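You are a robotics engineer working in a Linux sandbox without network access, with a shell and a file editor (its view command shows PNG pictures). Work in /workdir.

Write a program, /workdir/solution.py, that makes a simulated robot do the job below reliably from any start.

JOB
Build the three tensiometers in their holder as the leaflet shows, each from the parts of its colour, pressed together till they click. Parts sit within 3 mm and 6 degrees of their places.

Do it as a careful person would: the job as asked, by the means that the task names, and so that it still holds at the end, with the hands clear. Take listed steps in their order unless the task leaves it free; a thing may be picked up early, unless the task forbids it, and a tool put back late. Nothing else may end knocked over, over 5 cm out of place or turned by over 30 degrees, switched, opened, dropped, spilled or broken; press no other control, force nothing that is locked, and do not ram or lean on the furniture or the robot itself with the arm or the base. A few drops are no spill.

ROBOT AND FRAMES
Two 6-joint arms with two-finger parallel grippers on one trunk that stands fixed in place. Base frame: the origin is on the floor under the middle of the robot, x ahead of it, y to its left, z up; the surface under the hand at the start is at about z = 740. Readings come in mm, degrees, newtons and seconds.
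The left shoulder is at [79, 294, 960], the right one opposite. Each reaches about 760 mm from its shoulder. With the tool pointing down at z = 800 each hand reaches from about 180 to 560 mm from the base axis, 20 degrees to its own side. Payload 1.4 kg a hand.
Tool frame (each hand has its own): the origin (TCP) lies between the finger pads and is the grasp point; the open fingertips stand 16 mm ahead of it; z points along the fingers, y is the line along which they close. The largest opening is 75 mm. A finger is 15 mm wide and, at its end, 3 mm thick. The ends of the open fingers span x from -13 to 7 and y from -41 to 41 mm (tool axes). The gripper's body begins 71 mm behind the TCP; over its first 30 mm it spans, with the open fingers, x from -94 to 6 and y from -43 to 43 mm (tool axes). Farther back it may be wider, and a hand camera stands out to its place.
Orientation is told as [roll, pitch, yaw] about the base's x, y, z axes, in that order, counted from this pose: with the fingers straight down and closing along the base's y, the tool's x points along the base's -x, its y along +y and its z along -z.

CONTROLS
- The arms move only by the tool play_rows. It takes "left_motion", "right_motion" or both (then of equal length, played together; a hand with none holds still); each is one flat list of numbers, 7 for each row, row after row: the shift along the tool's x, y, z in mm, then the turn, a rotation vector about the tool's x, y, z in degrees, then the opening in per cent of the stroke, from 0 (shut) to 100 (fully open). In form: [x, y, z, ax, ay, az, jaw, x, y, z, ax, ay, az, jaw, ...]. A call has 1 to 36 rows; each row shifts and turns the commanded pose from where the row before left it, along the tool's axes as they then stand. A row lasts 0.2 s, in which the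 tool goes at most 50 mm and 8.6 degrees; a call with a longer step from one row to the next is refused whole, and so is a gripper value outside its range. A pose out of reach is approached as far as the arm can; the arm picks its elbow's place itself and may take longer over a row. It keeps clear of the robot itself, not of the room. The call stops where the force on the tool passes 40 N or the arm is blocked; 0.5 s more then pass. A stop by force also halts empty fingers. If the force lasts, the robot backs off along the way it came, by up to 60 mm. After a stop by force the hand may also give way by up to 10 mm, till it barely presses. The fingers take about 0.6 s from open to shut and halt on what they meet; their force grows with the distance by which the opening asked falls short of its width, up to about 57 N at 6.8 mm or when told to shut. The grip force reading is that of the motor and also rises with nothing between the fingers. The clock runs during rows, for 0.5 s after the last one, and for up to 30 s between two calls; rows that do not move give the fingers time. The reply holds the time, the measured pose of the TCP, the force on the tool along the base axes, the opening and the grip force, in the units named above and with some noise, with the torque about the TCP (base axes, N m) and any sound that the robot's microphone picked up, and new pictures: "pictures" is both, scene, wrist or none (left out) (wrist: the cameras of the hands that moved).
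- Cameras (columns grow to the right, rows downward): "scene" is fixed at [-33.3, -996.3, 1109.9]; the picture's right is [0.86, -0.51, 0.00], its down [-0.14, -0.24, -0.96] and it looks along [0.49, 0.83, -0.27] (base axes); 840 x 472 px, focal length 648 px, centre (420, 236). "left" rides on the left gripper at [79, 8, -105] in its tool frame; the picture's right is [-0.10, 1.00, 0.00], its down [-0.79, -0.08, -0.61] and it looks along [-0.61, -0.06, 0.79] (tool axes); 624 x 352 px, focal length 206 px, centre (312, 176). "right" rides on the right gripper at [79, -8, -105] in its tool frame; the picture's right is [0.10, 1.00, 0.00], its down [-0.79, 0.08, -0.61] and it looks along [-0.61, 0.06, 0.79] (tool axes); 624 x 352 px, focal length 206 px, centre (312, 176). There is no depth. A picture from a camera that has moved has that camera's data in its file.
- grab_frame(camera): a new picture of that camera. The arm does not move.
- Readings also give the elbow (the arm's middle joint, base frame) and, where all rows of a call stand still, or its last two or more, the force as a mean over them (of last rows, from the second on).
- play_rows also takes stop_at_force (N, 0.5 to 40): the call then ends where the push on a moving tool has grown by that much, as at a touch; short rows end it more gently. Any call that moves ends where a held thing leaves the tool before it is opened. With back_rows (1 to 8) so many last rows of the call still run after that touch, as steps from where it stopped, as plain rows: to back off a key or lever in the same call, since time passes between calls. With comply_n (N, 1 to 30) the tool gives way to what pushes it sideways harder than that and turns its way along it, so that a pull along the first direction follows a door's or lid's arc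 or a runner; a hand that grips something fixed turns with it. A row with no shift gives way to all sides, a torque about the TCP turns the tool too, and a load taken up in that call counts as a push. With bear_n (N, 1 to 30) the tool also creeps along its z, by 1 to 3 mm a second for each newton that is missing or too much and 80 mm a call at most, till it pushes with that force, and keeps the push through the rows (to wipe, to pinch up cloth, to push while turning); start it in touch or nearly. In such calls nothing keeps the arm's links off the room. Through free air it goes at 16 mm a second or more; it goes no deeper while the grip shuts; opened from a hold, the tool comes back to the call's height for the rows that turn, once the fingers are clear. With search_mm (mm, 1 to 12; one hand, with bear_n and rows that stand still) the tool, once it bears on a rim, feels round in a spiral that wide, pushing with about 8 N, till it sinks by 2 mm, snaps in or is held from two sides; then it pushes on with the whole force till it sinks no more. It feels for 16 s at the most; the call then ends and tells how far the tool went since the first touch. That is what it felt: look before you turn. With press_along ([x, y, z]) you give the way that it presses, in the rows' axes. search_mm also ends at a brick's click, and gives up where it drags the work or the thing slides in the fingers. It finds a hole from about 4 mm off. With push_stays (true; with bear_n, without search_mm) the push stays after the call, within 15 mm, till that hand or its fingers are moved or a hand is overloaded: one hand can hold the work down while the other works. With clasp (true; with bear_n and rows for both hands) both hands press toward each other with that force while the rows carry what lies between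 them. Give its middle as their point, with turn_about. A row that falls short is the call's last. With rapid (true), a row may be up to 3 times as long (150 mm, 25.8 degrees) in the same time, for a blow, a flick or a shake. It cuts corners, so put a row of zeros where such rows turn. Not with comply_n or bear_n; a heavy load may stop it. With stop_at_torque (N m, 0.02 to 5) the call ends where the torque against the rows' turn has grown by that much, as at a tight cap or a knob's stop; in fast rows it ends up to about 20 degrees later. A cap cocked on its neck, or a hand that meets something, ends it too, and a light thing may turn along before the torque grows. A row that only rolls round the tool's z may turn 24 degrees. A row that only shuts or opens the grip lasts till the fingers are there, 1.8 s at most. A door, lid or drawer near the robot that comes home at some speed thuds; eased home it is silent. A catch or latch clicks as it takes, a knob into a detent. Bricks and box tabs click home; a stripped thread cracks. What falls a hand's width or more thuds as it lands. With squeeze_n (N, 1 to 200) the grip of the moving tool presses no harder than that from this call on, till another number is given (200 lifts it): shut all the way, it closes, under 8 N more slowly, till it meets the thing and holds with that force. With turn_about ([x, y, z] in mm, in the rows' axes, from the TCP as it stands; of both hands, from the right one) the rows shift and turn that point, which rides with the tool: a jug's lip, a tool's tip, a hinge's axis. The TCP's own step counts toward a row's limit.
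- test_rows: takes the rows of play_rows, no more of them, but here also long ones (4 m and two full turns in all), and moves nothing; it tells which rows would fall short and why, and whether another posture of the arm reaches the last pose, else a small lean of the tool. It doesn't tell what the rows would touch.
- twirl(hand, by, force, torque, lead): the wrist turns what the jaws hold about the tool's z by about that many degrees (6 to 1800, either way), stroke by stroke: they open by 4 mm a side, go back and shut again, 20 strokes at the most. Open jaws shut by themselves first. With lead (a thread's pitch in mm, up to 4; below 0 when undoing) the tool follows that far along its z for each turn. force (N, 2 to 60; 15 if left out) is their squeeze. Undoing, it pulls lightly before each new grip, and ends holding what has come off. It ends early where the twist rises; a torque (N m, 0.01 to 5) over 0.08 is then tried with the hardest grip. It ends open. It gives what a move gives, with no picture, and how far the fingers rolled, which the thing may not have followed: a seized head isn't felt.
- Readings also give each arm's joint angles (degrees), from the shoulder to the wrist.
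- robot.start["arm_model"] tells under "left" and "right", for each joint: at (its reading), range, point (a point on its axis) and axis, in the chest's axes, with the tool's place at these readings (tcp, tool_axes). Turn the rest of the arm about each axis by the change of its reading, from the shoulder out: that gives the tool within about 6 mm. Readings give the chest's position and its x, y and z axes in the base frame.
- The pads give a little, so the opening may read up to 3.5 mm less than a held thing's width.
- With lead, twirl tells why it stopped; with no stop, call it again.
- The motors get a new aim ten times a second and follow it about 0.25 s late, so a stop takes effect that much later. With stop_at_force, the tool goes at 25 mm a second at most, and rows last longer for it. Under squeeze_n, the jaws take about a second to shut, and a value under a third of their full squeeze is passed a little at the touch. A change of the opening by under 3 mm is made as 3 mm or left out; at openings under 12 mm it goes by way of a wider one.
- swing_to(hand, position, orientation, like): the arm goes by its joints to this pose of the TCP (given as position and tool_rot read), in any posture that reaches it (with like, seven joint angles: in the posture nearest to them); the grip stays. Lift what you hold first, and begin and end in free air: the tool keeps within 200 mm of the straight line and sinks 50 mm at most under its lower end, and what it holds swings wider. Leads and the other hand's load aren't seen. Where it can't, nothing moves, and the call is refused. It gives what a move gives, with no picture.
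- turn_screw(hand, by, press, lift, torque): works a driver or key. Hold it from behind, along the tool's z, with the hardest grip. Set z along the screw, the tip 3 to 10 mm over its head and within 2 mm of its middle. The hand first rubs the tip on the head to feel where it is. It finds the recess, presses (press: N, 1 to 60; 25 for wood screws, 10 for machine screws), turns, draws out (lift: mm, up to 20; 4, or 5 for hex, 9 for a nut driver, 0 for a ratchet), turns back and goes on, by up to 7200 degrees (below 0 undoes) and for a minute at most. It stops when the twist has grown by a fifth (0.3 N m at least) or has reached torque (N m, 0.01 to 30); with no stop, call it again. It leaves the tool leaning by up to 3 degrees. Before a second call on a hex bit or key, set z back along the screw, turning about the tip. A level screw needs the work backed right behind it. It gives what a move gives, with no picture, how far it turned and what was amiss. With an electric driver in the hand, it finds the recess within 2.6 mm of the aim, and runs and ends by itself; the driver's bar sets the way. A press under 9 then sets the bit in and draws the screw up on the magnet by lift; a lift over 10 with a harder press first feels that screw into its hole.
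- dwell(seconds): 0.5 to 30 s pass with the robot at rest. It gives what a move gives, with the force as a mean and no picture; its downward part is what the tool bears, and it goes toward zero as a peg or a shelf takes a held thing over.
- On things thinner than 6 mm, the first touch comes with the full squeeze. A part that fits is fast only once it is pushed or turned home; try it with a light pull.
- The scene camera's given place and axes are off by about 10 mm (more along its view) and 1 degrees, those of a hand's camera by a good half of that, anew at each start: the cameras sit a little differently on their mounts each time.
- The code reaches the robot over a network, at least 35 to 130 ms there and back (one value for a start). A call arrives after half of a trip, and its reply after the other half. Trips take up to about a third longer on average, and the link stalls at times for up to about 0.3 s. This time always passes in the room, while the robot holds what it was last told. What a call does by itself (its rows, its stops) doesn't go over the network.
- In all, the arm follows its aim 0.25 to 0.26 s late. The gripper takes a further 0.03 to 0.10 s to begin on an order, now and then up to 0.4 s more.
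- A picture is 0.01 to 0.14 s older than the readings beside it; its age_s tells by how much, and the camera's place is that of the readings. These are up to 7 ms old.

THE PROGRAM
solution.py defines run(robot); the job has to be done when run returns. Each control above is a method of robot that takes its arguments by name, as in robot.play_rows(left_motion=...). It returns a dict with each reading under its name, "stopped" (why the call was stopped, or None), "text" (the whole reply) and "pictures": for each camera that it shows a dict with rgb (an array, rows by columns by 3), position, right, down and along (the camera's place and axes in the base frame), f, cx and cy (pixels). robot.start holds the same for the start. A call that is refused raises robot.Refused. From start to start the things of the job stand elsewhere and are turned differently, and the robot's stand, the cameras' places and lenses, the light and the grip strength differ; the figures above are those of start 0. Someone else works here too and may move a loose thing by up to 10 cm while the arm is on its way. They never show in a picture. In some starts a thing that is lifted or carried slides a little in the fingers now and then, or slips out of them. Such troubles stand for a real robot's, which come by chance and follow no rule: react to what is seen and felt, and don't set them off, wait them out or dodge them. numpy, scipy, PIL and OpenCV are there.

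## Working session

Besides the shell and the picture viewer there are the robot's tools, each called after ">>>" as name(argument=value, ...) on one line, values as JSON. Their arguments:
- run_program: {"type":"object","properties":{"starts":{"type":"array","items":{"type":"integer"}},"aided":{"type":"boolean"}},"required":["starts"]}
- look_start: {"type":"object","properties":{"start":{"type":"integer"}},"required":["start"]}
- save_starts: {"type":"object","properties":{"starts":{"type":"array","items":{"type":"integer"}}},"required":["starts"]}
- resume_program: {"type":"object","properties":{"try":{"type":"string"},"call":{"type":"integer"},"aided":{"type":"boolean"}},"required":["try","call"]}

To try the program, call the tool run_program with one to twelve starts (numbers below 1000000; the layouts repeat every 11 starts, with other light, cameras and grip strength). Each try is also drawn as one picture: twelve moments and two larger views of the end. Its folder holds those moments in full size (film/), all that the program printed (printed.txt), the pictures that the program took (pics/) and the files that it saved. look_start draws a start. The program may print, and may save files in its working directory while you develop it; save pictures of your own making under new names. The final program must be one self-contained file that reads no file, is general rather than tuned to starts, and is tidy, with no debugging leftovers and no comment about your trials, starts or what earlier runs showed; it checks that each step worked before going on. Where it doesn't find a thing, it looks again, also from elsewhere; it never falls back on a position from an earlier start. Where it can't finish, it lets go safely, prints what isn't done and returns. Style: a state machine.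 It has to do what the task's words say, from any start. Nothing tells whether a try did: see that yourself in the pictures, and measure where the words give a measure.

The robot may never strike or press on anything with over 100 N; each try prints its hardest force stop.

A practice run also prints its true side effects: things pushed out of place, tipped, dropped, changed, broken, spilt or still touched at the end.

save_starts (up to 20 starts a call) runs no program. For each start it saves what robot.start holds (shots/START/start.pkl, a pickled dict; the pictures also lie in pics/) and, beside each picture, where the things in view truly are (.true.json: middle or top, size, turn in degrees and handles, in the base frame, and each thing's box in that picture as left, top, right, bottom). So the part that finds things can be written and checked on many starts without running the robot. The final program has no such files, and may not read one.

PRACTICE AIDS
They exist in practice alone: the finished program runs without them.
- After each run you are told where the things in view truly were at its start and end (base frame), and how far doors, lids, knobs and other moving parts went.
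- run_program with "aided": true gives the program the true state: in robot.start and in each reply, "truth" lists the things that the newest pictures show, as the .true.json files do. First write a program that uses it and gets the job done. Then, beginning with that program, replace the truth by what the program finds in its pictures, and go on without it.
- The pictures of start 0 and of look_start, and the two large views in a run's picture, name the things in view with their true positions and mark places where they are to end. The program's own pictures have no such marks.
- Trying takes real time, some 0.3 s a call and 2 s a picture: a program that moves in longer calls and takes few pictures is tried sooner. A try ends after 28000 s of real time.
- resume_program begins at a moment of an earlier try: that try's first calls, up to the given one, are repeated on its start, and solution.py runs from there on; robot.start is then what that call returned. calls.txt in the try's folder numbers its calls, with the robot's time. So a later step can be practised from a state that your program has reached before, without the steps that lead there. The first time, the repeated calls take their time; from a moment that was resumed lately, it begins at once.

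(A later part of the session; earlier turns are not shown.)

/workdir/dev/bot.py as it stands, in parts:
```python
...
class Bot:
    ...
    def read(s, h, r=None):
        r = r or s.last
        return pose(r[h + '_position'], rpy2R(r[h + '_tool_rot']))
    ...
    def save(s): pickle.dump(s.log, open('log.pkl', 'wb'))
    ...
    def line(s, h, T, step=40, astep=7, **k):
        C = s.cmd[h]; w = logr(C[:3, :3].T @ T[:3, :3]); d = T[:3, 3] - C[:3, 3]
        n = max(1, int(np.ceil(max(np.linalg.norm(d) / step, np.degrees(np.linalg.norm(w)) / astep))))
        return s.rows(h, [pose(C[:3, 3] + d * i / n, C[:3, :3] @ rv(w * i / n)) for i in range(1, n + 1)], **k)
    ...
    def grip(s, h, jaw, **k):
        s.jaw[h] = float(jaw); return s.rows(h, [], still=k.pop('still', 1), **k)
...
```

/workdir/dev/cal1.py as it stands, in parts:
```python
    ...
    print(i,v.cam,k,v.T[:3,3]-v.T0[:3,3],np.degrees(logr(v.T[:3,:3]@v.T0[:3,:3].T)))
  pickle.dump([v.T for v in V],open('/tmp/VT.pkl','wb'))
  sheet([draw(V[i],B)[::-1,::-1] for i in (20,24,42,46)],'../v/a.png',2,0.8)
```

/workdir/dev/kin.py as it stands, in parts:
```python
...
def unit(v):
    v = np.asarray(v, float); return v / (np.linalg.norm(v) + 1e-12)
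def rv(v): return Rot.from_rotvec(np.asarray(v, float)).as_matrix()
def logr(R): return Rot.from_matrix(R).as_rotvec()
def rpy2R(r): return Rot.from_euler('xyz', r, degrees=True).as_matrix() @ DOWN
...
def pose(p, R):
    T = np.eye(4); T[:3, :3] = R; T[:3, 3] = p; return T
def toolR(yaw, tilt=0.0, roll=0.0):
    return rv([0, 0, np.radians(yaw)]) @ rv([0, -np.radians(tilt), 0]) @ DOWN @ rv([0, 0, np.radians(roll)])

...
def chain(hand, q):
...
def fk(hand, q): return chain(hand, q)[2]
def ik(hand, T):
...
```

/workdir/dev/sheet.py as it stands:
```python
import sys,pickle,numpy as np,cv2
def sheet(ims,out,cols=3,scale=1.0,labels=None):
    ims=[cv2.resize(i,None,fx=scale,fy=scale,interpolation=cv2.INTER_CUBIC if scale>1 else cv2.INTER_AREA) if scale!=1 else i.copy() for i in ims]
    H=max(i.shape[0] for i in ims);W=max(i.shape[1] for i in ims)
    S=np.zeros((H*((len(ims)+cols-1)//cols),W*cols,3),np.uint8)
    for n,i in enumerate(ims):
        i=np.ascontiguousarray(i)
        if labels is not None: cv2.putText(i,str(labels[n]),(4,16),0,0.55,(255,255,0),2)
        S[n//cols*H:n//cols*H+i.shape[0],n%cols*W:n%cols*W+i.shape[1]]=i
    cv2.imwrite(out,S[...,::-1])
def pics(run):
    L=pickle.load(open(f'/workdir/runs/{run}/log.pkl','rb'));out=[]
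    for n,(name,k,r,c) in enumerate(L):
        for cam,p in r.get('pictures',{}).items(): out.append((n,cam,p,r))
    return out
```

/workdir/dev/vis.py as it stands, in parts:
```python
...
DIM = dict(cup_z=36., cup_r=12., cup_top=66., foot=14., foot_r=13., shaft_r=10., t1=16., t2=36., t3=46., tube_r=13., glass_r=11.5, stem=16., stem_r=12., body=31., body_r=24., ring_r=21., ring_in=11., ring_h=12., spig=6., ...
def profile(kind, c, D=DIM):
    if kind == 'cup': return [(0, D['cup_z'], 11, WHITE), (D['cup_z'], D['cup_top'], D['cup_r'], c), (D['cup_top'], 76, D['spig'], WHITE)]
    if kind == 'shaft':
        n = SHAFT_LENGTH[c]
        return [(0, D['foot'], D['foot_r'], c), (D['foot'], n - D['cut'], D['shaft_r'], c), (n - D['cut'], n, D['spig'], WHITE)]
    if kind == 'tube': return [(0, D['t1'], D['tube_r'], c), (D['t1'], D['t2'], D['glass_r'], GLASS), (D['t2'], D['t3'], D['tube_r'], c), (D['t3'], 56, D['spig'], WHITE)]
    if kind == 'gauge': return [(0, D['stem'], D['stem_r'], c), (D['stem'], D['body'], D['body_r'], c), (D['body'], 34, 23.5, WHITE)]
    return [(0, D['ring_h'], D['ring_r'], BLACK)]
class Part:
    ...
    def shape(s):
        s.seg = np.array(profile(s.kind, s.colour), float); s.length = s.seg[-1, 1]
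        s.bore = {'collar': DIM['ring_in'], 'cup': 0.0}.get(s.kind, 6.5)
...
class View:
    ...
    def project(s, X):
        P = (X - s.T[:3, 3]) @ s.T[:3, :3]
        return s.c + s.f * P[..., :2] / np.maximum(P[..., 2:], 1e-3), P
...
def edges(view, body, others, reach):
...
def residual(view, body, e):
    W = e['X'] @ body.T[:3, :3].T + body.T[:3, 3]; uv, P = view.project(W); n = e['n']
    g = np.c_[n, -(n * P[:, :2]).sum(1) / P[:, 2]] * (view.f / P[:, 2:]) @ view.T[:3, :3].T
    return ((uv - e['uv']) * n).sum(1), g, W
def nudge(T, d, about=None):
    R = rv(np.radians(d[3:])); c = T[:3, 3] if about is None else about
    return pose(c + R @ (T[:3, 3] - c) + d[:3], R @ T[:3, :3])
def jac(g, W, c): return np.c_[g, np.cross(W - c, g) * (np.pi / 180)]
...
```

View /workdir/v/a.png

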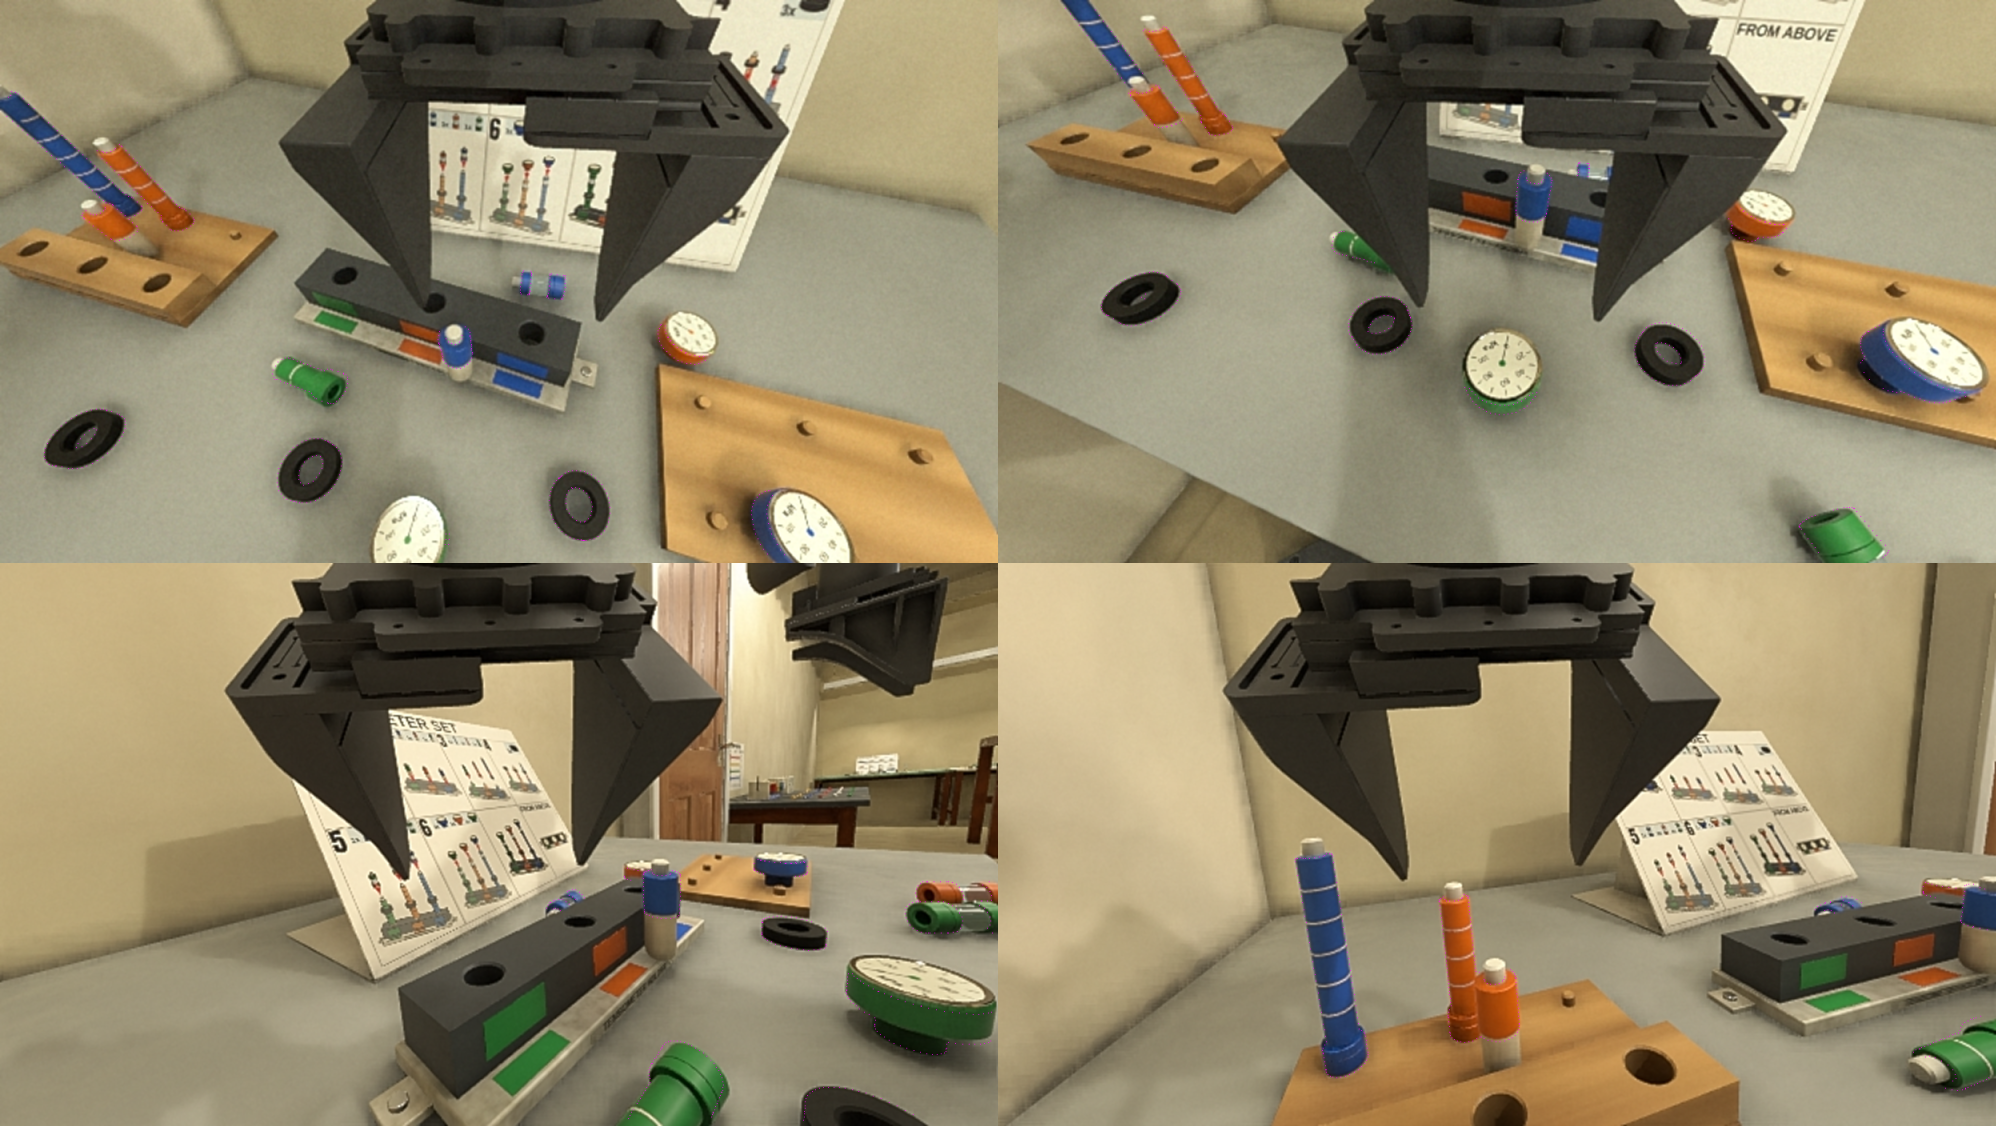

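```bash
cd /workdir/dev; cat > cal2.py <<'E'
from cal1 import *
import vis
for v,T in zip(V,pickle.load(open('/tmp/VT.pkl','rb'))): v.T=T
V[:]=[v for i,v in enumerate(V) if i not in (15,16,17,18,19,33)]
for v in V: v.T1=v.T.copy()
keys=list(DIM)
def dimjac(b,e,g):
    J=np.zeros((len(g),len(keys))); gl=g@b.T[:3,:3]; X=e['X']; rad=(gl[:,:2]*X[:,:2]).sum(1)/np.hypot(X[:,0],X[:,1])
    k=e['tag']//10; j=e['tag']%10
    for i,key in enumerate(keys):
        D=dict(DIM); D[key]+=1; ds=np.array(profile(b.kind,b.colour,D),float)-b.seg
        J[:,i]=np.where(j<3,rad*ds[k,2],rad*(key=='ring_in'))+gl[:,2]*np.where((j==1)|(j==3),ds[k,0],np.where(j>0,ds[k,1],0))
    return J
nv,nb=len(V),len(B); N=6*nv+6*nb+len(keys)+2
for rnd,reach in enumerate((5,4,3,3,2,2,2)):
    E=[(i,j,edges(v,b,[x for x in B if x is not b and np.linalg.norm(x.T[:3,3]-b.T[:3,3])<120],reach)) for i,v in enumerate(V) for j,b in enumerate(B)]; E=[x for x in E if x[2]]
    H=np.zeros((N,N));G=np.zeros(N);R=[]
    for i,j,e in E:
        v,b=V[i],B[j]; r,g,W=residual(v,b,e); c=b.T[:3,3]+b.T[:3,2]*b.length/2; R.append(r)
        J=np.c_[-jac(g,W,v.T[:3,3]),jac(g,W,c),dimjac(b,e,g),np.ones(len(r)),((e['uv']-v.c)*e['n']).sum(1)*((e['uv']-v.c)**2).sum(1)/v.f**2/100]
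        idx=np.r_[6*i:6*i+6,6*nv+6*j:6*nv+6*j+6,6*nv+6*nb:N]; s=max(.3,reach/4-.2); w=1/(1+(r/s)**2)/s**2/4
        H[np.ix_(idx,idx)]+=J.T@(J*w[:,None]);G[idx]+=J.T@(r*w)
    for j,b in enumerate(B):
        c=b.T[:3,3]+b.T[:3,2]*b.length/2;c0=b.T0[:3,3]+b.T0[:3,2]*b.length/2
        d=np.r_[c-c0,np.degrees(logr(b.T[:3,:3]@b.T0[:3,:3].T))]; w=1/np.array([.3,.3,.1 if j!=6 else .3,.2,.2,.2 if b.T0[2,2]>.9 else 20])**2
        if j==6: w[3:]=.01
        idx=np.arange(6)+6*nv+6*j;H[idx,idx]+=w;G[idx]+=w*d
    H[np.diag_indices(N)]+=0.05
    d=-np.linalg.solve(H,G)
    for i,v in enumerate(V): v.T=nudge(v.T,d[6*i:6*i+6])
    for k,x in zip(keys,d[6*nv+6*nb:]): DIM[k]+=x
    for j,b in enumerate(B): b.T=nudge(b.T,d[6*nv+6*j:6*nv+6*j+6],b.T[:3,3]+b.T[:3,2]*b.length/2); b.shape()
    R=np.concatenate(R);print(reach,len(R),np.median(np.abs(R)),d[-2:])
print({k:round(float(x),2) for k,x in DIM.items()})
for b in B: print(b.kind,b.T[:3,3]+b.T[:3,2]*b.length/2,b.T[:3,2])
C=np.linalg.inv(H)
for i,v in enumerate(V): v.C=C[6*i:6*i+6,6*i:6*i+6]; v.maps=None
pickle.dump((V,B,DIM),open('/tmp/BA.pkl','wb'))
E
time python3 cal2.py
cat > cal3.py <<'E'
from vis import *
import pickle
from scipy.optimize import least_squares
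np.set_printoptions(precision=2,suppress=True,linewidth=170)
V,B,D=pickle.load(open('/tmp/BA.pkl','rb'))
def grav(h,q):
    P,A,T=chain(h,q)
    ms=[(1,1.4,(P[1]+P[2])/2),(2,1.0,(P[2]+P[3])/2),(3,.45,P[3]*.5+P[4]*.5),(4,.4,P[4]+T[:3,2]*20),(5,.7,P[4]+T[:3,2]*80)]
    return np.array([sum(np.dot(np.cross((c-P[j])/1000,[0,0,-9.81*m]),A[j]) for l,m,c in ms if l>=j) for j in range(6)])
for h in ('left','right'):
    W=[v for v in V if v.cam==h]
    for v in W:
        v.tool=pose(v.r[h+'_position'],rpy2R(v.r[h+'_tool_rot'])); v.X=np.linalg.inv(v.tool)@v.T0
    X=np.mean([v.X for v in W],0); print(h,'X spread',np.std([v.X[:3,3] for v in W],0)); u,_,vt=np.linalg.svd(X[:3,:3]);X[:3,:3]=u@vt
    for v in W: v.q=ik(h,v.T0@np.linalg.inv(X)); v.g=grav(h,v.q); v.L=np.linalg.cholesky(np.linalg.inv(v.C+np.diag([.1,.1,.1,.03,.03,.03])**2)).T
    def errs(x,mode):
        o=[]
        for v in W:
            q=v.q+x[:6]
            if mode>0: q=q+x[12:18]*v.g
            if mode>1: q=q+x[18:24]*np.tanh(v.g/0.1)
            T=fk(h,q)@X@pose(x[6:9],rv(np.radians(x[9:12])))
            o.append(np.r_[v.T[:3,3]-T[:3,3],np.degrees(logr(v.T[:3,:3]@T[:3,:3].T))])
        return np.array(o)
    for mode in range(3):
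        s=least_squares(lambda x:np.r_[np.concatenate([v.L@e for v,e in zip(W,errs(x,mode))]),x/5],np.zeros(24),loss='soft_l1')
        e=errs(s.x,mode);print(mode,round(s.cost),'off',s.x[:6],'cam',s.x[6:12],'\n   comp',s.x[12:18],'sign',s.x[18:],'rms',e.std(0))
    for v,x in zip(W,e): print(v.n,x,np.sqrt(np.diag(v.C))[[0,3]],np.round(v.q),v.g[1:5])
E
python3 cal3.py
```

```text
5 18797 0.48427771424723914 [-0.1   0.02]
4 19212 0.23769571788534255 [-0.06 -0.02]
3 17314 0.18330761417367664 [-0.14 -0.02]
3 19054 0.23731591934558852 [-0.11 -0.03]
2 19185 0.2197595810113751 [-0.08 -0.02]
2 17232 0.19187608126244482 [-0.11 -0.02]
2 18887 0.23114929521799144 [-0.1  -0.02]
{'cup_z': 38.08, 'cup_r': 11.92, 'cup_top': 65.51, 'foot': 17.44, 'foot_r': 12.87, 'shaft_r': 9.77, 't1': 15.89, 't2': 35.92, 't3': 45.72, 'tube_r': 12.74, 'glass_r': 10.46, 'stem': 17.25, 'stem_r': 12.72, 'body': 32.93, 'body_r': 23.67, 'ring_r': 20.89, 'ring_in': 10.92, 'ring_h': 10.95, 'spig': 5.46, 'cut': 10.81}
cup [344.9  353.   777.97] [-0. -0.  1.]
cup [ 473.08 -153.2   790.06] [-0.  0.  1.]
cup [483.83 236.   789.97] [-0. -0.  1.]
collar [323.96 111.39 745.57] [ 0. -0.  1.]
collar [364.53 -73.33 745.63] [ 0. -0.  1.]
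collar [ 409.94 -274.29  745.66] [-0. -0.  1.]
shaft [422.84 -23.   750.95] [ 0.09  0.99 -0.07]
shaft [531.28 333.01 827.02] [-0. -0.  1.]
shaft [535.86 250.95 806.91] [-0. -0.  1.]
tube [ 302.09 -442.18  752.95] [-0.86 -0.5   0.  ]
tube [ 313.57 -365.84  752.91] [-0.79 -0.61  0.  ]
tube [ 593.04 -192.8   752.95] [-0.19  0.98  0.  ]
gauge [ 352.14 -169.91  756.82] [0. 0. 1.]
gauge [ 437.03 -406.06  769.01] [-0.  0.  1.]
gauge [ 571.94 -343.74  757.  ] [-0.  0.  1.]
left X spread [0.26 0.23 0.15]
0 282 off [-0.21  1.12 -0.61  0.08  1.67 -1.74] cam [-1.4  -2.14 -9.21 -0.05 -0.78  0.68] 
   comp [0. 0. 0. 0. 0. 0.] sign [0. 0. 0. 0. 0. 0.] rms [1.14 0.9  1.05 0.29 0.19 0.29]
1 253 off [-0.14  0.46 -1.27  0.14  1.52 -1.95] cam [-1.64 -3.07 -7.47 -0.04 -0.78  1.01] 
   comp [-0.    0.03  0.16  0.25  1.77  0.  ] sign [0. 0. 0. 0. 0. 0.] rms [0.92 0.87 0.73 0.32 0.14 0.32]
2 253 off [-0.14  0.23 -0.63  0.14  1.52 -1.95] cam [-1.64 -3.07 -7.46 -0.04 -0.77  1.01] 
   comp [-0.    0.03  0.16  0.25  0.26 -0.  ] sign [-0.    0.23 -0.63  0.01  0.18  0.  ] rms [0.92 0.88 0.73 0.32 0.14 0.32]
0 [-0.86  0.19 -1.24  0.04 -0.09  0.09] [0.73 0.05] [-13.   8.  92.  79.  -0. -12.] [6.27 5.07 0.   0.  ]
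35 [-0.59 -0.99 -0.11 -0.03 -0.13 -0.05] [0.47 0.05] [-7. 26. 77. 77. -0. -8.] [8.71 5.07 0.   0.  ]
36 [ 0.23 -0.72  0.21  0.03  0.02  0.18] [0.78 0.04] [-12.  25.  79.  76.  -0.  28.] [ 8.58  5.07 -0.01  0.  ]
37 [-1.71 -0.25 -0.24  0.1   0.01 -0.05] [0.77 0.08] [-12.  25.  78.  77.  -0. -41.] [8.67 5.07 0.   0.  ]
38 [ 0.62  0.06  0.45  0.32 -0.2   0.21] [0.51 0.03] [-31.  39.  64.  77.   0.  -1.] [10.36  5.07  0.   -0.  ]
39 [ 1.68 -1.71  1.41  0.77 -0.16  0.15] [0.26 0.06] [-46.  62.  51.  67.  -0.  64.] [12.45  5.01  0.    0.  ]
40 [ 0.88 -1.11  0.16  0.5  -0.11 -0.22] [0.41 0.07] [-42.  55.  46.  69.   0.  -1.] [12.23  5.33  0.27 -0.  ]
41 [ 0.97 -0.15  0.62  0.32  0.02 -0.17] [0.26 0.05] [-35.  31. 100.   5.  -4.   4.] [9.93 5.63 1.11 0.03]
42 [ 2.05  1.46  0.85  0.27 -0.03 -0.19] [0.43 0.07] [-38.  31. 112. -33.  -2.   1.] [9.77 5.42 1.49 0.01]
43 [ 0.42 -0.84  1.08  0.27 -0.03 -0.26] [0.5  0.08] [-35.  25.  90.  20.  -4.   4.] [9.62 6.1  1.12 0.03]
44 [-0.28 -0.12 -0.31 -0.02 -0.06  0.05] [0.5  0.04] [-13.   8. 102.  50.   1.  -3.] [ 6.82  5.58  0.54 -0.01]
45 [-0.09 -1.99  0.37 -0.13 -0.13 -0.13] [0.34 0.03] [ -9.   3. 129.   3.  -1.   1.] [6.04 5.58 1.12 0.01]
46 [-0.4  -0.58  0.49 -0.33  0.14 -0.66] [0.3  0.09] [ -6.   6. 150. -45.  -4.   2.] [5.46 4.64 1.49 0.01]
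47 [-0.58  0.78 -1.02 -0.34 -0.44 -1.11] [1.18 0.16] [ -2.  -5. 136. -11.   2.  -1.] [ 5.19  5.9   1.38 -0.01]
48 [-0.59 -1.22 -0.32 -0.14 -0.17 -0.03] [0.51 0.05] [-0. 20. 87. 73.  0. -0.] [ 8.    5.06 -0.   -0.  ]
49 [-0.03 -1.42 -0.09 -0.24 -0.    0.16] [0.58 0.11] [ 10.  18. 109.  53.   0.   0.] [ 7.28  4.66 -0.   -0.  ]
50 [-0.44 -1.55  0.33 -0.56  0.22  0.1 ] [0.33 0.12] [ 10.  -4. 142.  12.  -0.   1.] [4.33 4.99 0.79 0.  ]
51 [-0.88  0.05 -1.32  0.06 -0.15 -0.  ] [0.62 0.05] [-11.  10.  96.  74.   0. -11.] [ 6.54  5.07  0.   -0.  ]
right X spread [0.29 0.19 0.15]
0 338 off [ 0.28 -0.01  0.19 -0.48 -0.98 -0.32] cam [ 1.13 -0.17 -4.7   0.1   1.77 -2.06] 
   comp [0. 0. 0. 0. 0. 0.] sign [0. 0. 0. 0. 0. 0.] rms [1.25 1.01 0.88 0.18 0.31 0.11]
1 328 off [ 0.3  -0.22  0.18 -0.47 -1.04 -0.34] cam [ 1.11 -0.57 -4.1   0.07  1.78 -1.99] 
   comp [ 0.    0.01  0.02  0.23 -0.05  0.  ] sign [0. 0. 0. 0. 0. 0.] rms [1.25 0.95 0.78 0.18 0.26 0.11]
2 325 off [ 0.28 -0.12  0.08 -0.45 -1.   -0.33] cam [ 1.13 -0.62 -4.07  0.08  1.78 -2.04] 
   comp [ 0.    0.01  0.02  0.35  3.48 -0.  ] sign [ 0.   -0.12  0.08 -0.13 -0.6   0.  ] rms [1.26 0.97 0.8  0.18 0.27 0.12]
0 [-1.64 -0.05 -0.55  0.18 -0.08 -0.12] [0.68 0.06] [-20.   6. 101.  74.  -0. -20.] [ 5.88  5.07 -0.    0.  ]
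1 [-1.06  0.18 -0.34  0.07 -0.15  0.06] [0.45 0.04] [-0. 25. 85. 70.  0. -0.] [ 8.65  5.04 -0.   -0.  ]
2 [ 0.28  0.11 -0.24 -0.07 -0.03 -0.17] [0.53 0.05] [  4.  24.  87.  69.   0. -36.] [ 8.39  5.03 -0.   -0.  ]
3 [-3.71  1.09 -0.8   0.03 -0.37  0.16] [0.62 0.13] [-4. 24. 87. 69.  0. 35.] [ 8.39  5.02 -0.01 -0.  ]
4 [-0.39 -0.56 -0.19  0.08 -0.04 -0.17] [0.42 0.04] [ 1. 25. 85. 70.  0. -9.] [ 8.66  5.04 -0.   -0.  ]
5 [ 0.04  1.12  0.07 -0.08 -0.2   0.09] [0.42 0.04] [22. 37. 66. 76.  0.  3.] [10.17  5.09  0.01 -0.  ]
6 [ 2.08  2.14  0.37 -0.39  0.06 -0.19] [0.64 0.08] [ 27.  35.  71.  75.  -0. -43.] [ 9.84  5.07 -0.    0.  ]
7 [ 1.9   3.95  1.18 -0.56 -0.08 -0.12] [0.56 0.07] [ 29.  28.  81.  71.   0. -81.] [ 8.99  5.05 -0.   -0.  ]
8 [-0.65  1.01  0.26 -0.17 -0.01  0.1 ] [0.29 0.03] [26. 48. 54. 68. -0.  0.] [11.57  5.34  0.27  0.  ]
9 [ 0.21  0.53  0.34 -0.18  0.03  0.04] [0.3  0.03] [26. 48. 61. 51. -0.  0.] [11.87  5.6   0.55  0.  ]
10 [ 0.59  0.06 -0.   -0.16 -0.02 -0.11] [0.53 0.04] [ 26.  29. 103.   3.  -0.   0.] [9.7  5.59 1.12 0.  ]
11 [-0.48 -0.6  -0.23 -0.03 -0.24  0.01] [0.19 0.03] [ 32.  28. 103.   8. -21.  23.] [9.48 5.5  1.01 0.17]
12 [ 1.17  1.24  0.51 -0.37 -0.02 -0.02] [0.32 0.07] [ 22.  28. 104.   6.  19. -21.] [ 9.41  5.51  1.03 -0.15]
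13 [ 0.25 -0.96  0.41 -0.15 -0.13 -0.16] [0.83 0.15] [ 26.  15. 122. -27.  -0.   0.] [7.93 5.71 1.49 0.  ]
19 [-0.32  0.68 -0.04 -0.07 -0.12  0.  ] [0.38 0.04] [14. 41. 59. 79. -0.  4.] [10.63  5.07  0.    0.  ]
20 [-0.11  0.6  -0.82 -0.07 -0.27  0.07] [0.21 0.02] [ 22.  28. 105.  47.  -0.  12.] [ 8.35  4.41 -0.01  0.  ]
21 [ 0.27  0.41 -0.54 -0.05 -0.33 -0.01] [0.17 0.02] [ 22.  31. 108.  41.  -0.  12.] [ 8.5   4.14 -0.    0.  ]
22 [ 0.13 -0.19 -0.44  0.1  -0.16 -0.02] [0.18 0.02] [ 26.   8. 139.   5.  -8.  14.] [5.62 4.51 0.76 0.07]
23 [-0.34  0.86 -0.49 -0.1  -0.33  0.12] [0.25 0.03] [ 22.  26. 104.  51.  -0.  12.] [8.21 4.59 0.   0.  ]
24 [-0.72  0.07  0.09 -0.02 -0.17 -0.13] [0.23 0.04] [ 4. 37. 98. 45.  0.  4.] [ 9.37  4.35  0.   -0.  ]
25 [-0.41 -0.12  0.01  0.   -0.11 -0.13] [0.2  0.04] [ 4. 39. 99. 41.  0.  4.] [ 9.49  4.18  0.01 -0.  ]
26 [-1.35  0.25 -0.63  0.17 -0.13 -0.08] [0.28 0.05] [-15.  17. 121.  42.   0.   5.] [ 6.66  4.19  0.   -0.  ]
27 [-1.66  0.59 -0.57  0.15 -0.15 -0.06] [0.25 0.07] [-16.  22. 124.  34.   0.   5.] [ 6.89  3.78  0.   -0.  ]
28 [-3.08  1.67 -0.54  0.12 -0.25 -0.1 ] [0.23 0.08] [-33.  25. 120.  35.   0.  17.] [ 7.36  3.86  0.01 -0.  ]
29 [ 0.82  1.07  0.02  0.09  0.31 -0.2 ] [0.38 0.05] [-23.  22. 124.  34.   0. -53.] [ 6.92  3.74 -0.01 -0.  ]
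30 [-0.7  -0.41 -0.07  0.18  0.07 -0.14] [0.53 0.07] [-15.  29.  86.  64.   0. -15.] [ 9.07  4.98  0.01 -0.  ]
31 [ 0.85  0.67  3.54 -0.01  1.12 -0.33] [1.84 0.4 ] [-6. 37. 84. 28.  3. -5.] [10.73  5.61  0.79 -0.03]
33 [ 1.57  2.18  0.4  -0.05  0.3  -0.02] [0.98 0.06] [-15.  36.  63.  80.   0. -75.] [10.03  5.06  0.   -0.  ]
34 [-0.32  0.45 -0.45  0.26  0.15  0.13] [0.81 0.07] [-24.  21.  82.  77.  -0. -24.] [8.08 5.07 0.   0.  ]
real	0m5.665s
user	0m5.453s
sys	0m0.492s
```

```bash
cd /workdir/dev; sed -i 's#((e\[.uv.\]-v.c)\*e\[.n.\]).sum(1)\*((e\[.uv.\]-v.c)\*\*2).sum(1)/v.f\*\*2/100\]#((e["uv"]-v.c)*e["n"]).sum(1)/100*(v.cam=="left"),((e["uv"]-v.c)*e["n"]).sum(1)/100*(v.cam=="right")]#; s/len(keys)+2/len(keys)+3/; s/d\[-2:\])/d[-3:])/' cal2.py; cp /tmp/BA.pkl /tmp/BA0.pkl; python3 cal2.py | head -8; cp /tmp/BA0.pkl /tmp/BA.pkl
cat > cal4.py <<'E'
exec(open('cal3.py').read().split("for h in ('left','right'):")[0])
groups={'off':6,'cam':6,'comp':6,'base':6,'gain':6,'sin':6,'cos':6,'len':4,'dir':6}
def run(h,use):
    W=[v for v in V if v.cam==h]
    for v in W:
        v.tool=pose(v.r[h+'_position'],rpy2R(v.r[h+'_tool_rot'])); v.X=np.linalg.inv(v.tool)@v.T0
    X=np.mean([v.X for v in W],0); u,_,vt=np.linalg.svd(X[:3,:3]);X[:3,:3]=u@vt
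    for v in W: v.q=ik(h,v.T0@np.linalg.inv(X)); v.g=grav(h,v.q); v.L=np.linalg.cholesky(np.linalg.inv(v.C+np.diag([.1,.1,.1,.03,.03,.03])**2)).T
    for a,b in zip(W,[W[0]]+W): a.dir=np.tanh((a.q-b.q)/1.0)
    qm=np.mean([v.q for v in W],0)
    def split(x):
        p={k:np.zeros(n) for k,n in groups.items()};i=0
        for k in use: p[k]=x[i:i+groups[k]];i+=groups[k]
        return p
    def errs(x):
        p=split(x);o=[]
        for v in W:
            q=v.q+p['off']+p['comp']*v.g+p['gain']*(v.q-qm)/100+p['sin']*np.sin(np.radians(v.q))+p['cos']*np.cos(np.radians(v.q))+p['dir']*v.dir
            P,A,T=chain(h,q)
            for k in range(4): T[:3,3]+=p['len'][k]*unit(P[k+1]-P[k])
            T=nudge(T,p['base'],P[0])@X@pose(p['cam'][:3],rv(np.radians(p['cam'][3:])))
            o.append(np.r_[v.T[:3,3]-T[:3,3],np.degrees(logr(v.T[:3,:3]@T[:3,:3].T))])
        return np.array(o)
    s=least_squares(lambda x:np.r_[np.concatenate([v.L@e for v,e in zip(W,errs(x))]),x/5],np.zeros(sum(groups[k] for k in use)),loss='soft_l1',max_nfev=15)
    e=errs(s.x);p=split(s.x);print(h,round(s.cost),'mad',np.median(np.abs(e),0),{k:p[k] for k in use})
np.set_printoptions(precision=2,suppress=True,linewidth=250)
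for h in ('left','right'):
    for use in (['base'],['gain'],['len'],['dir'],['base','comp'],['base','gain'],['base','comp','dir']):
        run(h,['off','cam']+use)
E
python3 cal4.py | sed 's/array//g'
```

```text
5 18797 0.48427771424723914 [-0.1   0.18  0.11]
4 19222 0.27504343431044964 [-0.07  0.12  0.1 ]
3 17312 0.22068497246792906 [-0.14  0.08  0.06]
3 18940 0.25466081130280227 [-0.12  0.08  0.06]
2 19162 0.23638280213192558 [-0.08  0.03  0.06]
2 17202 0.2053799757718044 [-0.11  0.02  0.06]
2 19157 0.24438960435535195 [-0.1   0.03  0.07]
{'cup_z': 38.07, 'cup_r': 11.94, 'cup_top': 65.44, 'foot': 17.39, 'foot_r': 12.88, 'shaft_r': 9.78, 't1': 15.85, 't2': 35.92, 't3': 45.72, 'tube_r': 12.74, 'glass_r': 10.35, 'stem': 17.2, 'stem_r': 12.75, 'body': 33.75, 'body_r': 23.66, 'ring_r': 20.89, 'ring_in': 10.91, 'ring_h': 10.98, 'spig': 5.4, 'cut': 10.85}
left 192 mad [0.69 0.37 0.56 0.06 0.2  0.1 ] {'off': ([-0.19,  0.93,  0.72,  0.11,  1.22, -1.71]), 'cam': ([-1.31, -1.89, -5.16, -0.18, -0.37,  0.58]), 'base': ([ 2.35, -0.15, -0.78,  0.06, -1.16, -0.2 ])}
left 265 mad [0.43 0.5  0.51 0.18 0.15 0.23] {'off': ([-0.34,  0.32, -0.4 ,  0.71,  1.33, -1.66]), 'cam': ([-1.4 , -3.64, -5.34,  0.  , -0.31,  0.75]), 'gain': ([-1.16,  0.04, -0.63, -1.29, -0.08,  0.27])}
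left 292 mad [1.35 0.84 0.72 0.22 0.35 0.14] {'off': ([-0.05,  1.  , -0.44,  0.08,  1.44, -1.8 ]), 'cam': ([-1.68, -2.84, -6.17,  0.06, -0.78,  0.95]), 'len': ([-0.12, -0.17,  0.35, -3.08])}
left 285 mad [1.04 0.84 0.25 0.18 0.4  0.06] {'off': ([ 0.02,  0.87, -0.38,  0.25,  1.8 , -1.97]), 'cam': ([-1.83, -1.51, -7.13, -0.06, -1.24,  0.88]), 'dir': ([-0.12, -0.06, -0.01,  0.01,  0.05, -0.07])}
left 341 mad [0.57 1.49 0.78 0.11 0.15 0.11] {'off': ([-0.15,  0.19,  0.19,  0.27,  1.02, -1.1 ]), 'cam': ([-0.6 , -0.42, -0.46, -0.11,  0.01,  0.2 ]), 'base': ([ 0.21, -0.46, -0.06,  0.14, -1.3 , -0.16]), 'comp': ([-0.  ,  0.03,  0.15,  0.52,  0.04,  0.  ])}
left 111 mad [0.28 0.4  0.22 0.04 0.08 0.08] {'off': ([-0.28,  1.07,  0.42,  0.24,  1.48, -1.37]), 'cam': ([-1.  , -3.29, -6.2 , -0.13, -0.21,  0.1 ]), 'base': ([ 2.29, -0.85, -0.33,  0.  , -1.21, -0.3 ]), 'gain': ([-0.13, -0.18, -0.35, -0.6 , -0.09, -0.04])}
left 109 mad [0.27 0.63 0.62 0.08 0.08 0.05] {'off': ([-0.15,  0.8 ,  0.3 ,  0.57,  1.37, -1.69]), 'cam': ([-1.33, -2.97, -2.68, -0.26, -0.49,  0.65]), 'base': ([ 1.35, -0.28, -0.69, -0.12, -1.36, -0.16]), 'comp': ([-0.  ,  0.02, -0.01,  0.6 ,  0.08,  0.  ]), 'dir': ([-0.13, -0.01, -0.01,  0.  , -0.06, -0.06])}
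right 162 mad [0.34 0.42 0.35 0.04 0.1  0.09] {'off': ([ 0.11,  0.31,  0.05, -0.37, -1.32, -1.23]), 'cam': ([ 0.31,  1.18, -6.77,  0.12,  1.5 , -1.12]), 'base': ([-1.07,  3.57, -4.12,  0.04, -0.5 ,  0.11])}
right 321 mad [0.66 0.63 0.38 0.09 0.16 0.1 ] {'off': ([ 0.28, -0.06,  0.09, -0.36, -1.04, -0.3 ]), 'cam': ([ 1.16, -0.8 , -4.31,  0.09,  1.84, -2.02]), 'gain': ([-0.09, -0.13, -0.14, -0.33,  0.1 , -0.29])}
right 331 mad [0.92 0.45 0.46 0.07 0.21 0.11] {'off': ([ 0.25, -0.07,  0.37, -0.59, -0.98, -0.26]), 'cam': ([ 1.23, -2.51, -2.34,  0.11,  1.83, -2.12]), 'len': ([ 0.7 ,  0.11,  0.14, -3.64])}
right 302 mad [0.54 0.6  0.63 0.08 0.16 0.05] {'off': ([ 0.31,  0.05,  0.26, -0.6 , -0.97, -0.34]), 'cam': ([ 1.08, -0.06, -5.2 ,  0.09,  1.72, -2.  ]), 'dir': ([-0.04, -0.05, -0.03,  0.03,  0.07, -0.1 ])}
right 489 mad [1.04 1.15 0.62 0.21 0.25 0.12] {'off': ([ 0.26, -0.34, -0.05, -0.32, -0.89, -1.16]), 'cam': ([ 0.23, -0.34, -0.32,  0.2 ,  1.17, -1.14]), 'base': ([-0.15,  0.15, -0.03,  0.1 , -0.6 ,  0.26]), 'comp': ([-0.  ,  0.01,  0.16,  0.21,  0.07,  0.  ])}
right 144 mad [0.33 0.43 0.26 0.03 0.07 0.09] {'off': ([ 0.15,  0.13,  0.19, -0.26, -1.43, -1.21]), 'cam': ([ 0.42, -1.3 , -4.49,  0.03,  1.51, -1.06]), 'base': ([-0.23,  3.35, -1.45,  0.09, -0.48,  0.15]), 'gain': ([ 0.2 , -0.21, -0.49, -0.72, -0.75, -0.17])}
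right 187 mad [0.39 0.59 0.3  0.04 0.08 0.08] {'off': ([ 0.19, -0.42,  0.38, -0.47, -1.26, -0.89]), 'cam': ([ 0.6 , -1.27, -1.78,  0.2 ,  1.52, -1.36]), 'base': ([-0.73,  1.48,  0.11,  0.16, -0.6 ,  0.19]), 'comp': ([-0.  ,  0.05,  0.01,  0.47,  0.53, -0.  ]), 'dir': ([-0.09, -0.05, -0.01, -0.02, -0.08, -0.09])}
```

```bash
cd /workdir && cat > solution.py <<'E'
import sys; sys.path.insert(0,'/workdir/dev')
from bot import *
def run(robot):
    b=Bot(robot)
    b.line('left',pose([300,450,1000],toolR(20,20)))
    h='right'
    for jaw in (100,30):
        for yaw in (-29,16,61,-74,-119):
            b.jaw[h]=jaw
            b.line(h,pose(np.array([290,-450,850])+toolR(yaw)@[44,0,0],toolR(yaw)),still=3,pictures='scene')
    b.line(h,pose([450,-480,1000],toolR(-20,60)))
    b.line('left',pose([450,380,1020],toolR(0,60)))
    for h in ('left','right'):
        for jaw in (100,80,60,35,0,35,100):
            b.grip(h,jaw,still=4,pictures='wrist'); print(h,jaw,b.last[h+'_width'],b.last[h+'_grasp_force'])
    b.save()
E
```

```text
(no output)
```

>>> run_program(starts=[0], aided=true)

```text
start 0: the program ran to its end; ended at 62 s after 27 calls; force stops 0; side effects: none; picture: runs/006_start0/film.png
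truly, at the start (base frame, mm): ceramic cup middle [363.0, 219.0, 778.0], turned -122.0 degrees; drip collar middle [601.0, 85.0, 746.0], turned -52.0 degrees; ceramic cup middle [307.0, -184.0, 778.0], turned 151.0 degrees; drip collar middle [587.0, -34.0, 746.0], turned 60.0 degrees; ceramic cup middle [432.0, 0.0, 778.0], turned -153.0 degrees; drip collar middle [599.0, -125.0, 746.0], turned -23.0 degrees; shaft middle [395.0, 75.0, 751.0], turned 113.0 degrees; sight tube middle [509.0, -596.0, 753.0], turned -67.0 degrees; vacuum gauge middle [613.0, -453.0, 769.0], turned 40.0 degrees; shaft middle [505.0, 205.0, 807.0], turned -90.0 degrees; sight tube middle [423.0, -154.0, 753.0], turned 43.0 degrees; vacuum gauge middle [341.0, -510.0, 757.0], turned 70.0 degrees; shaft middle [505.0, 287.0, 827.0], turned -90.0 degrees; sight tube middle [334.0, -304.0, 753.0], turned -86.0 degrees; vacuum gauge middle [413.0, -230.0, 757.0], turned -9.0 degrees; cup rack middle [460.0, 205.0, 757.0], turned -90.0 degrees
truly, at the end (base frame, mm): ceramic cup middle [363.0, 219.0, 778.0], turned -122.0 degrees; drip collar middle [601.0, 85.0, 746.0], turned -52.0 degrees; ceramic cup middle [307.0, -184.0, 778.0], turned 151.0 degrees; ceramic cup middle [432.0, 0.0, 778.0], turned -153.0 degrees; drip collar middle [599.0, -125.0, 746.0], turned -23.0 degrees; shaft middle [395.0, 75.0, 751.0], turned 113.0 degrees; sight tube middle [509.0, -596.0, 753.0], turned -67.0 degrees; vacuum gauge middle [613.0, -453.0, 769.0], turned 40.0 degrees; shaft middle [505.0, 205.0, 807.0], turned -90.0 degrees; sight tube middle [423.0, -154.0, 753.0], turned 43.0 degrees; vacuum gauge middle [341.0, -510.0, 757.0], turned 70.0 degrees; shaft middle [505.0, 287.0, 827.0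], turned -90.0 degrees; sight tube middle [334.0, -304.0, 753.0], turned -86.0 degrees; vacuum gauge middle [413.0, -230.0, 757.0], turned -9.0 degrees; peg board middle [549.0, -404.0, 750.0], turned -83.0 degrees; cup rack middle [460.0, 205.0, 757.0], turned -90.0 degrees
left 100 75.0 0.0
left 80 60.0 0.0
left 60 45.0 0.0
left 35 25.9 0.0
left 0 0.0 44.0
left 35 25.9 0.2
left 100 74.7 0.1
right 100 74.7 0.1
right 80 59.7 0.0
right 60 44.7 0.0
right 35 26.7 0.1
right 0 0.0 43.7
right 35 25.9 0.1
right 100 75.0 0.1
```

```bash
cd /workdir/dev; python3 -c "
from sheet import *
P=pics('006_start0');print(len(P))
sheet([P[i][2]['rgb'][:400,150:630] for i in (3,4,5,6,7,8,10,12)],'../v/a.png',4,1)
sheet([P[i][2]['rgb'][::-1,::-1][:230,120:520] for i in (13,16,17,20,23,24)],'../v/b.png',3,1.6)
"
```

```text
27
```

View /workdir/v/a.png

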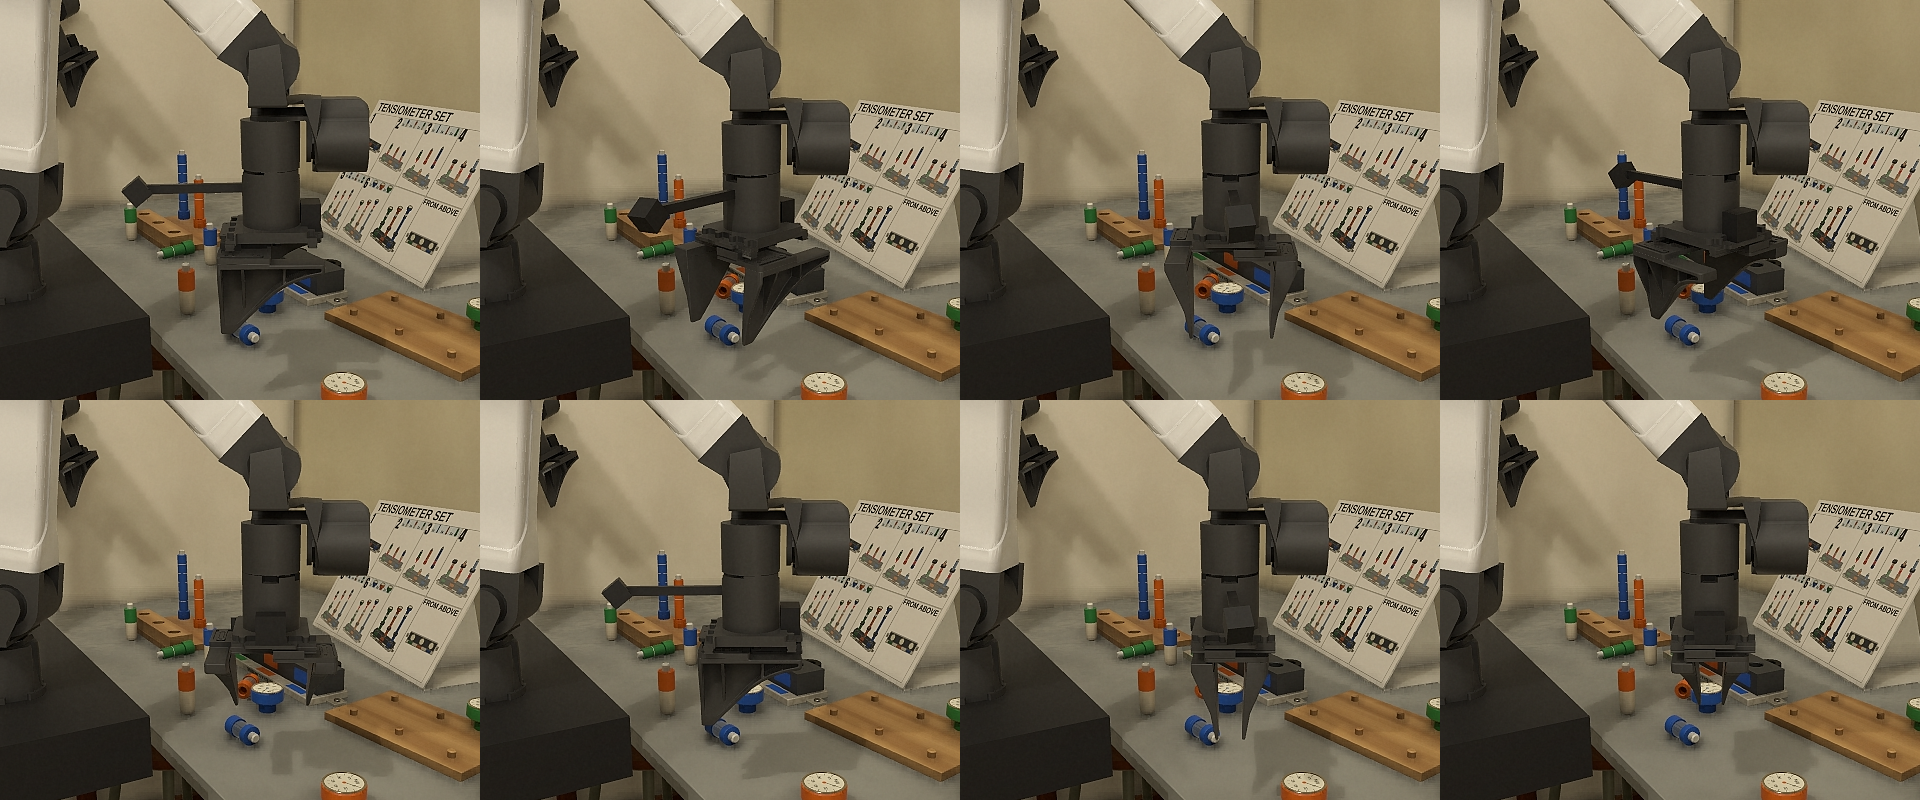

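View /workdir/v/b.png

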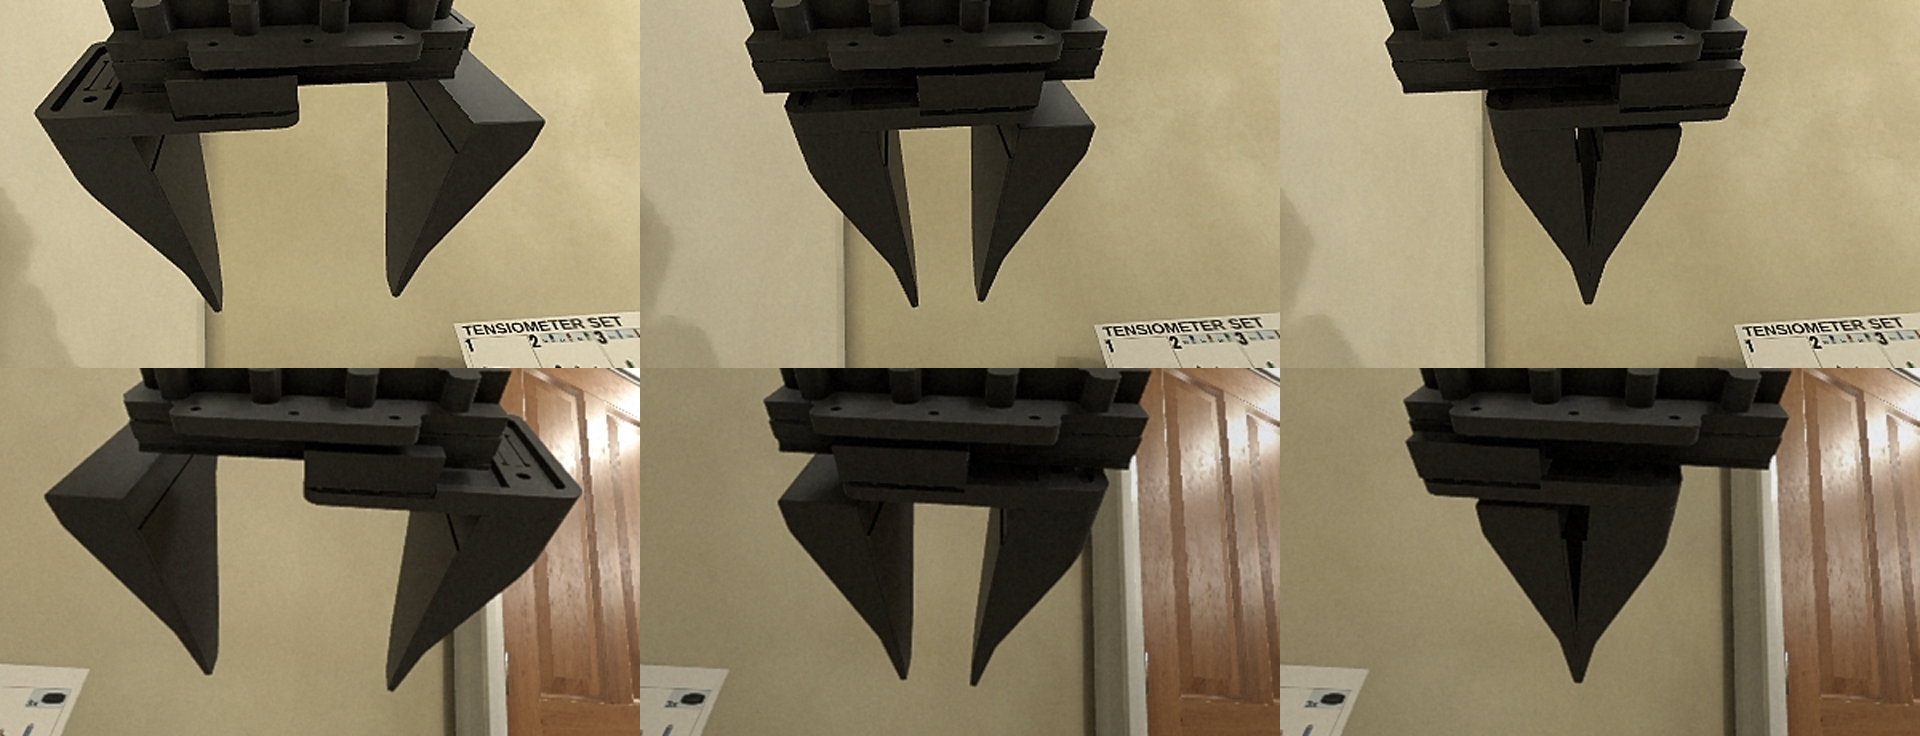

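```bash
cd /workdir/dev; cat > g1.py <<'E'
from sheet import *
from vis import *
P=pics('006_start0')
def rect(i,O,A,B,ar,br,s=3.6):
    n,cam,p,r=P[i]; v=View(p); T=pose(r['right_position'],rpy2R(r['right_tool_rot']))
    a,b=np.meshgrid(np.arange(ar[0],ar[1],1/s),np.arange(br[0],br[1],1/s))
    X=np.array(O)+a[...,None]*np.array(A)+b[...,None]*np.array(B)
    im=cv2.remap(p['rgb'],*[x.astype(np.float32) for x in np.moveaxis(v.project(X@T[:3,:3].T+T[:3,3])[0],2,0)],cv2.INTER_CUBIC)
    im=(255*(im/255.)**0.55).astype(np.uint8)
    for x in range(ar[0],ar[1],20): cv2.line(im,(int((x-ar[0])*s),0),(int((x-ar[0])*s),2000),(255,255,0) if x==0 else (0,200,255),1); cv2.putText(im,str(x),(int((x-ar[0])*s)+2,12),0,.4,(255,0,0))
    for x in range(br[0],br[1],20): cv2.line(im,(0,int((x-br[0])*s)),(2000,int((x-br[0])*s)),(255,255,0) if x==0 else (0,200,255),1); cv2.putText(im,str(x),(0,int((x-br[0])*s)-2),0,.4,(255,0,0))
    return im
cv2.imwrite('../v/a.png',np.hstack([rect(8,[0,-10,0],[1,0,0],[0,0,1],(-160,120),(-280,40)),rect(5,[5,0,0],[0,1,0],[0,0,1],(-100,100),(-280,40))])[...,::-1])
E
python3 g1.py
```

```text
(no output)
```

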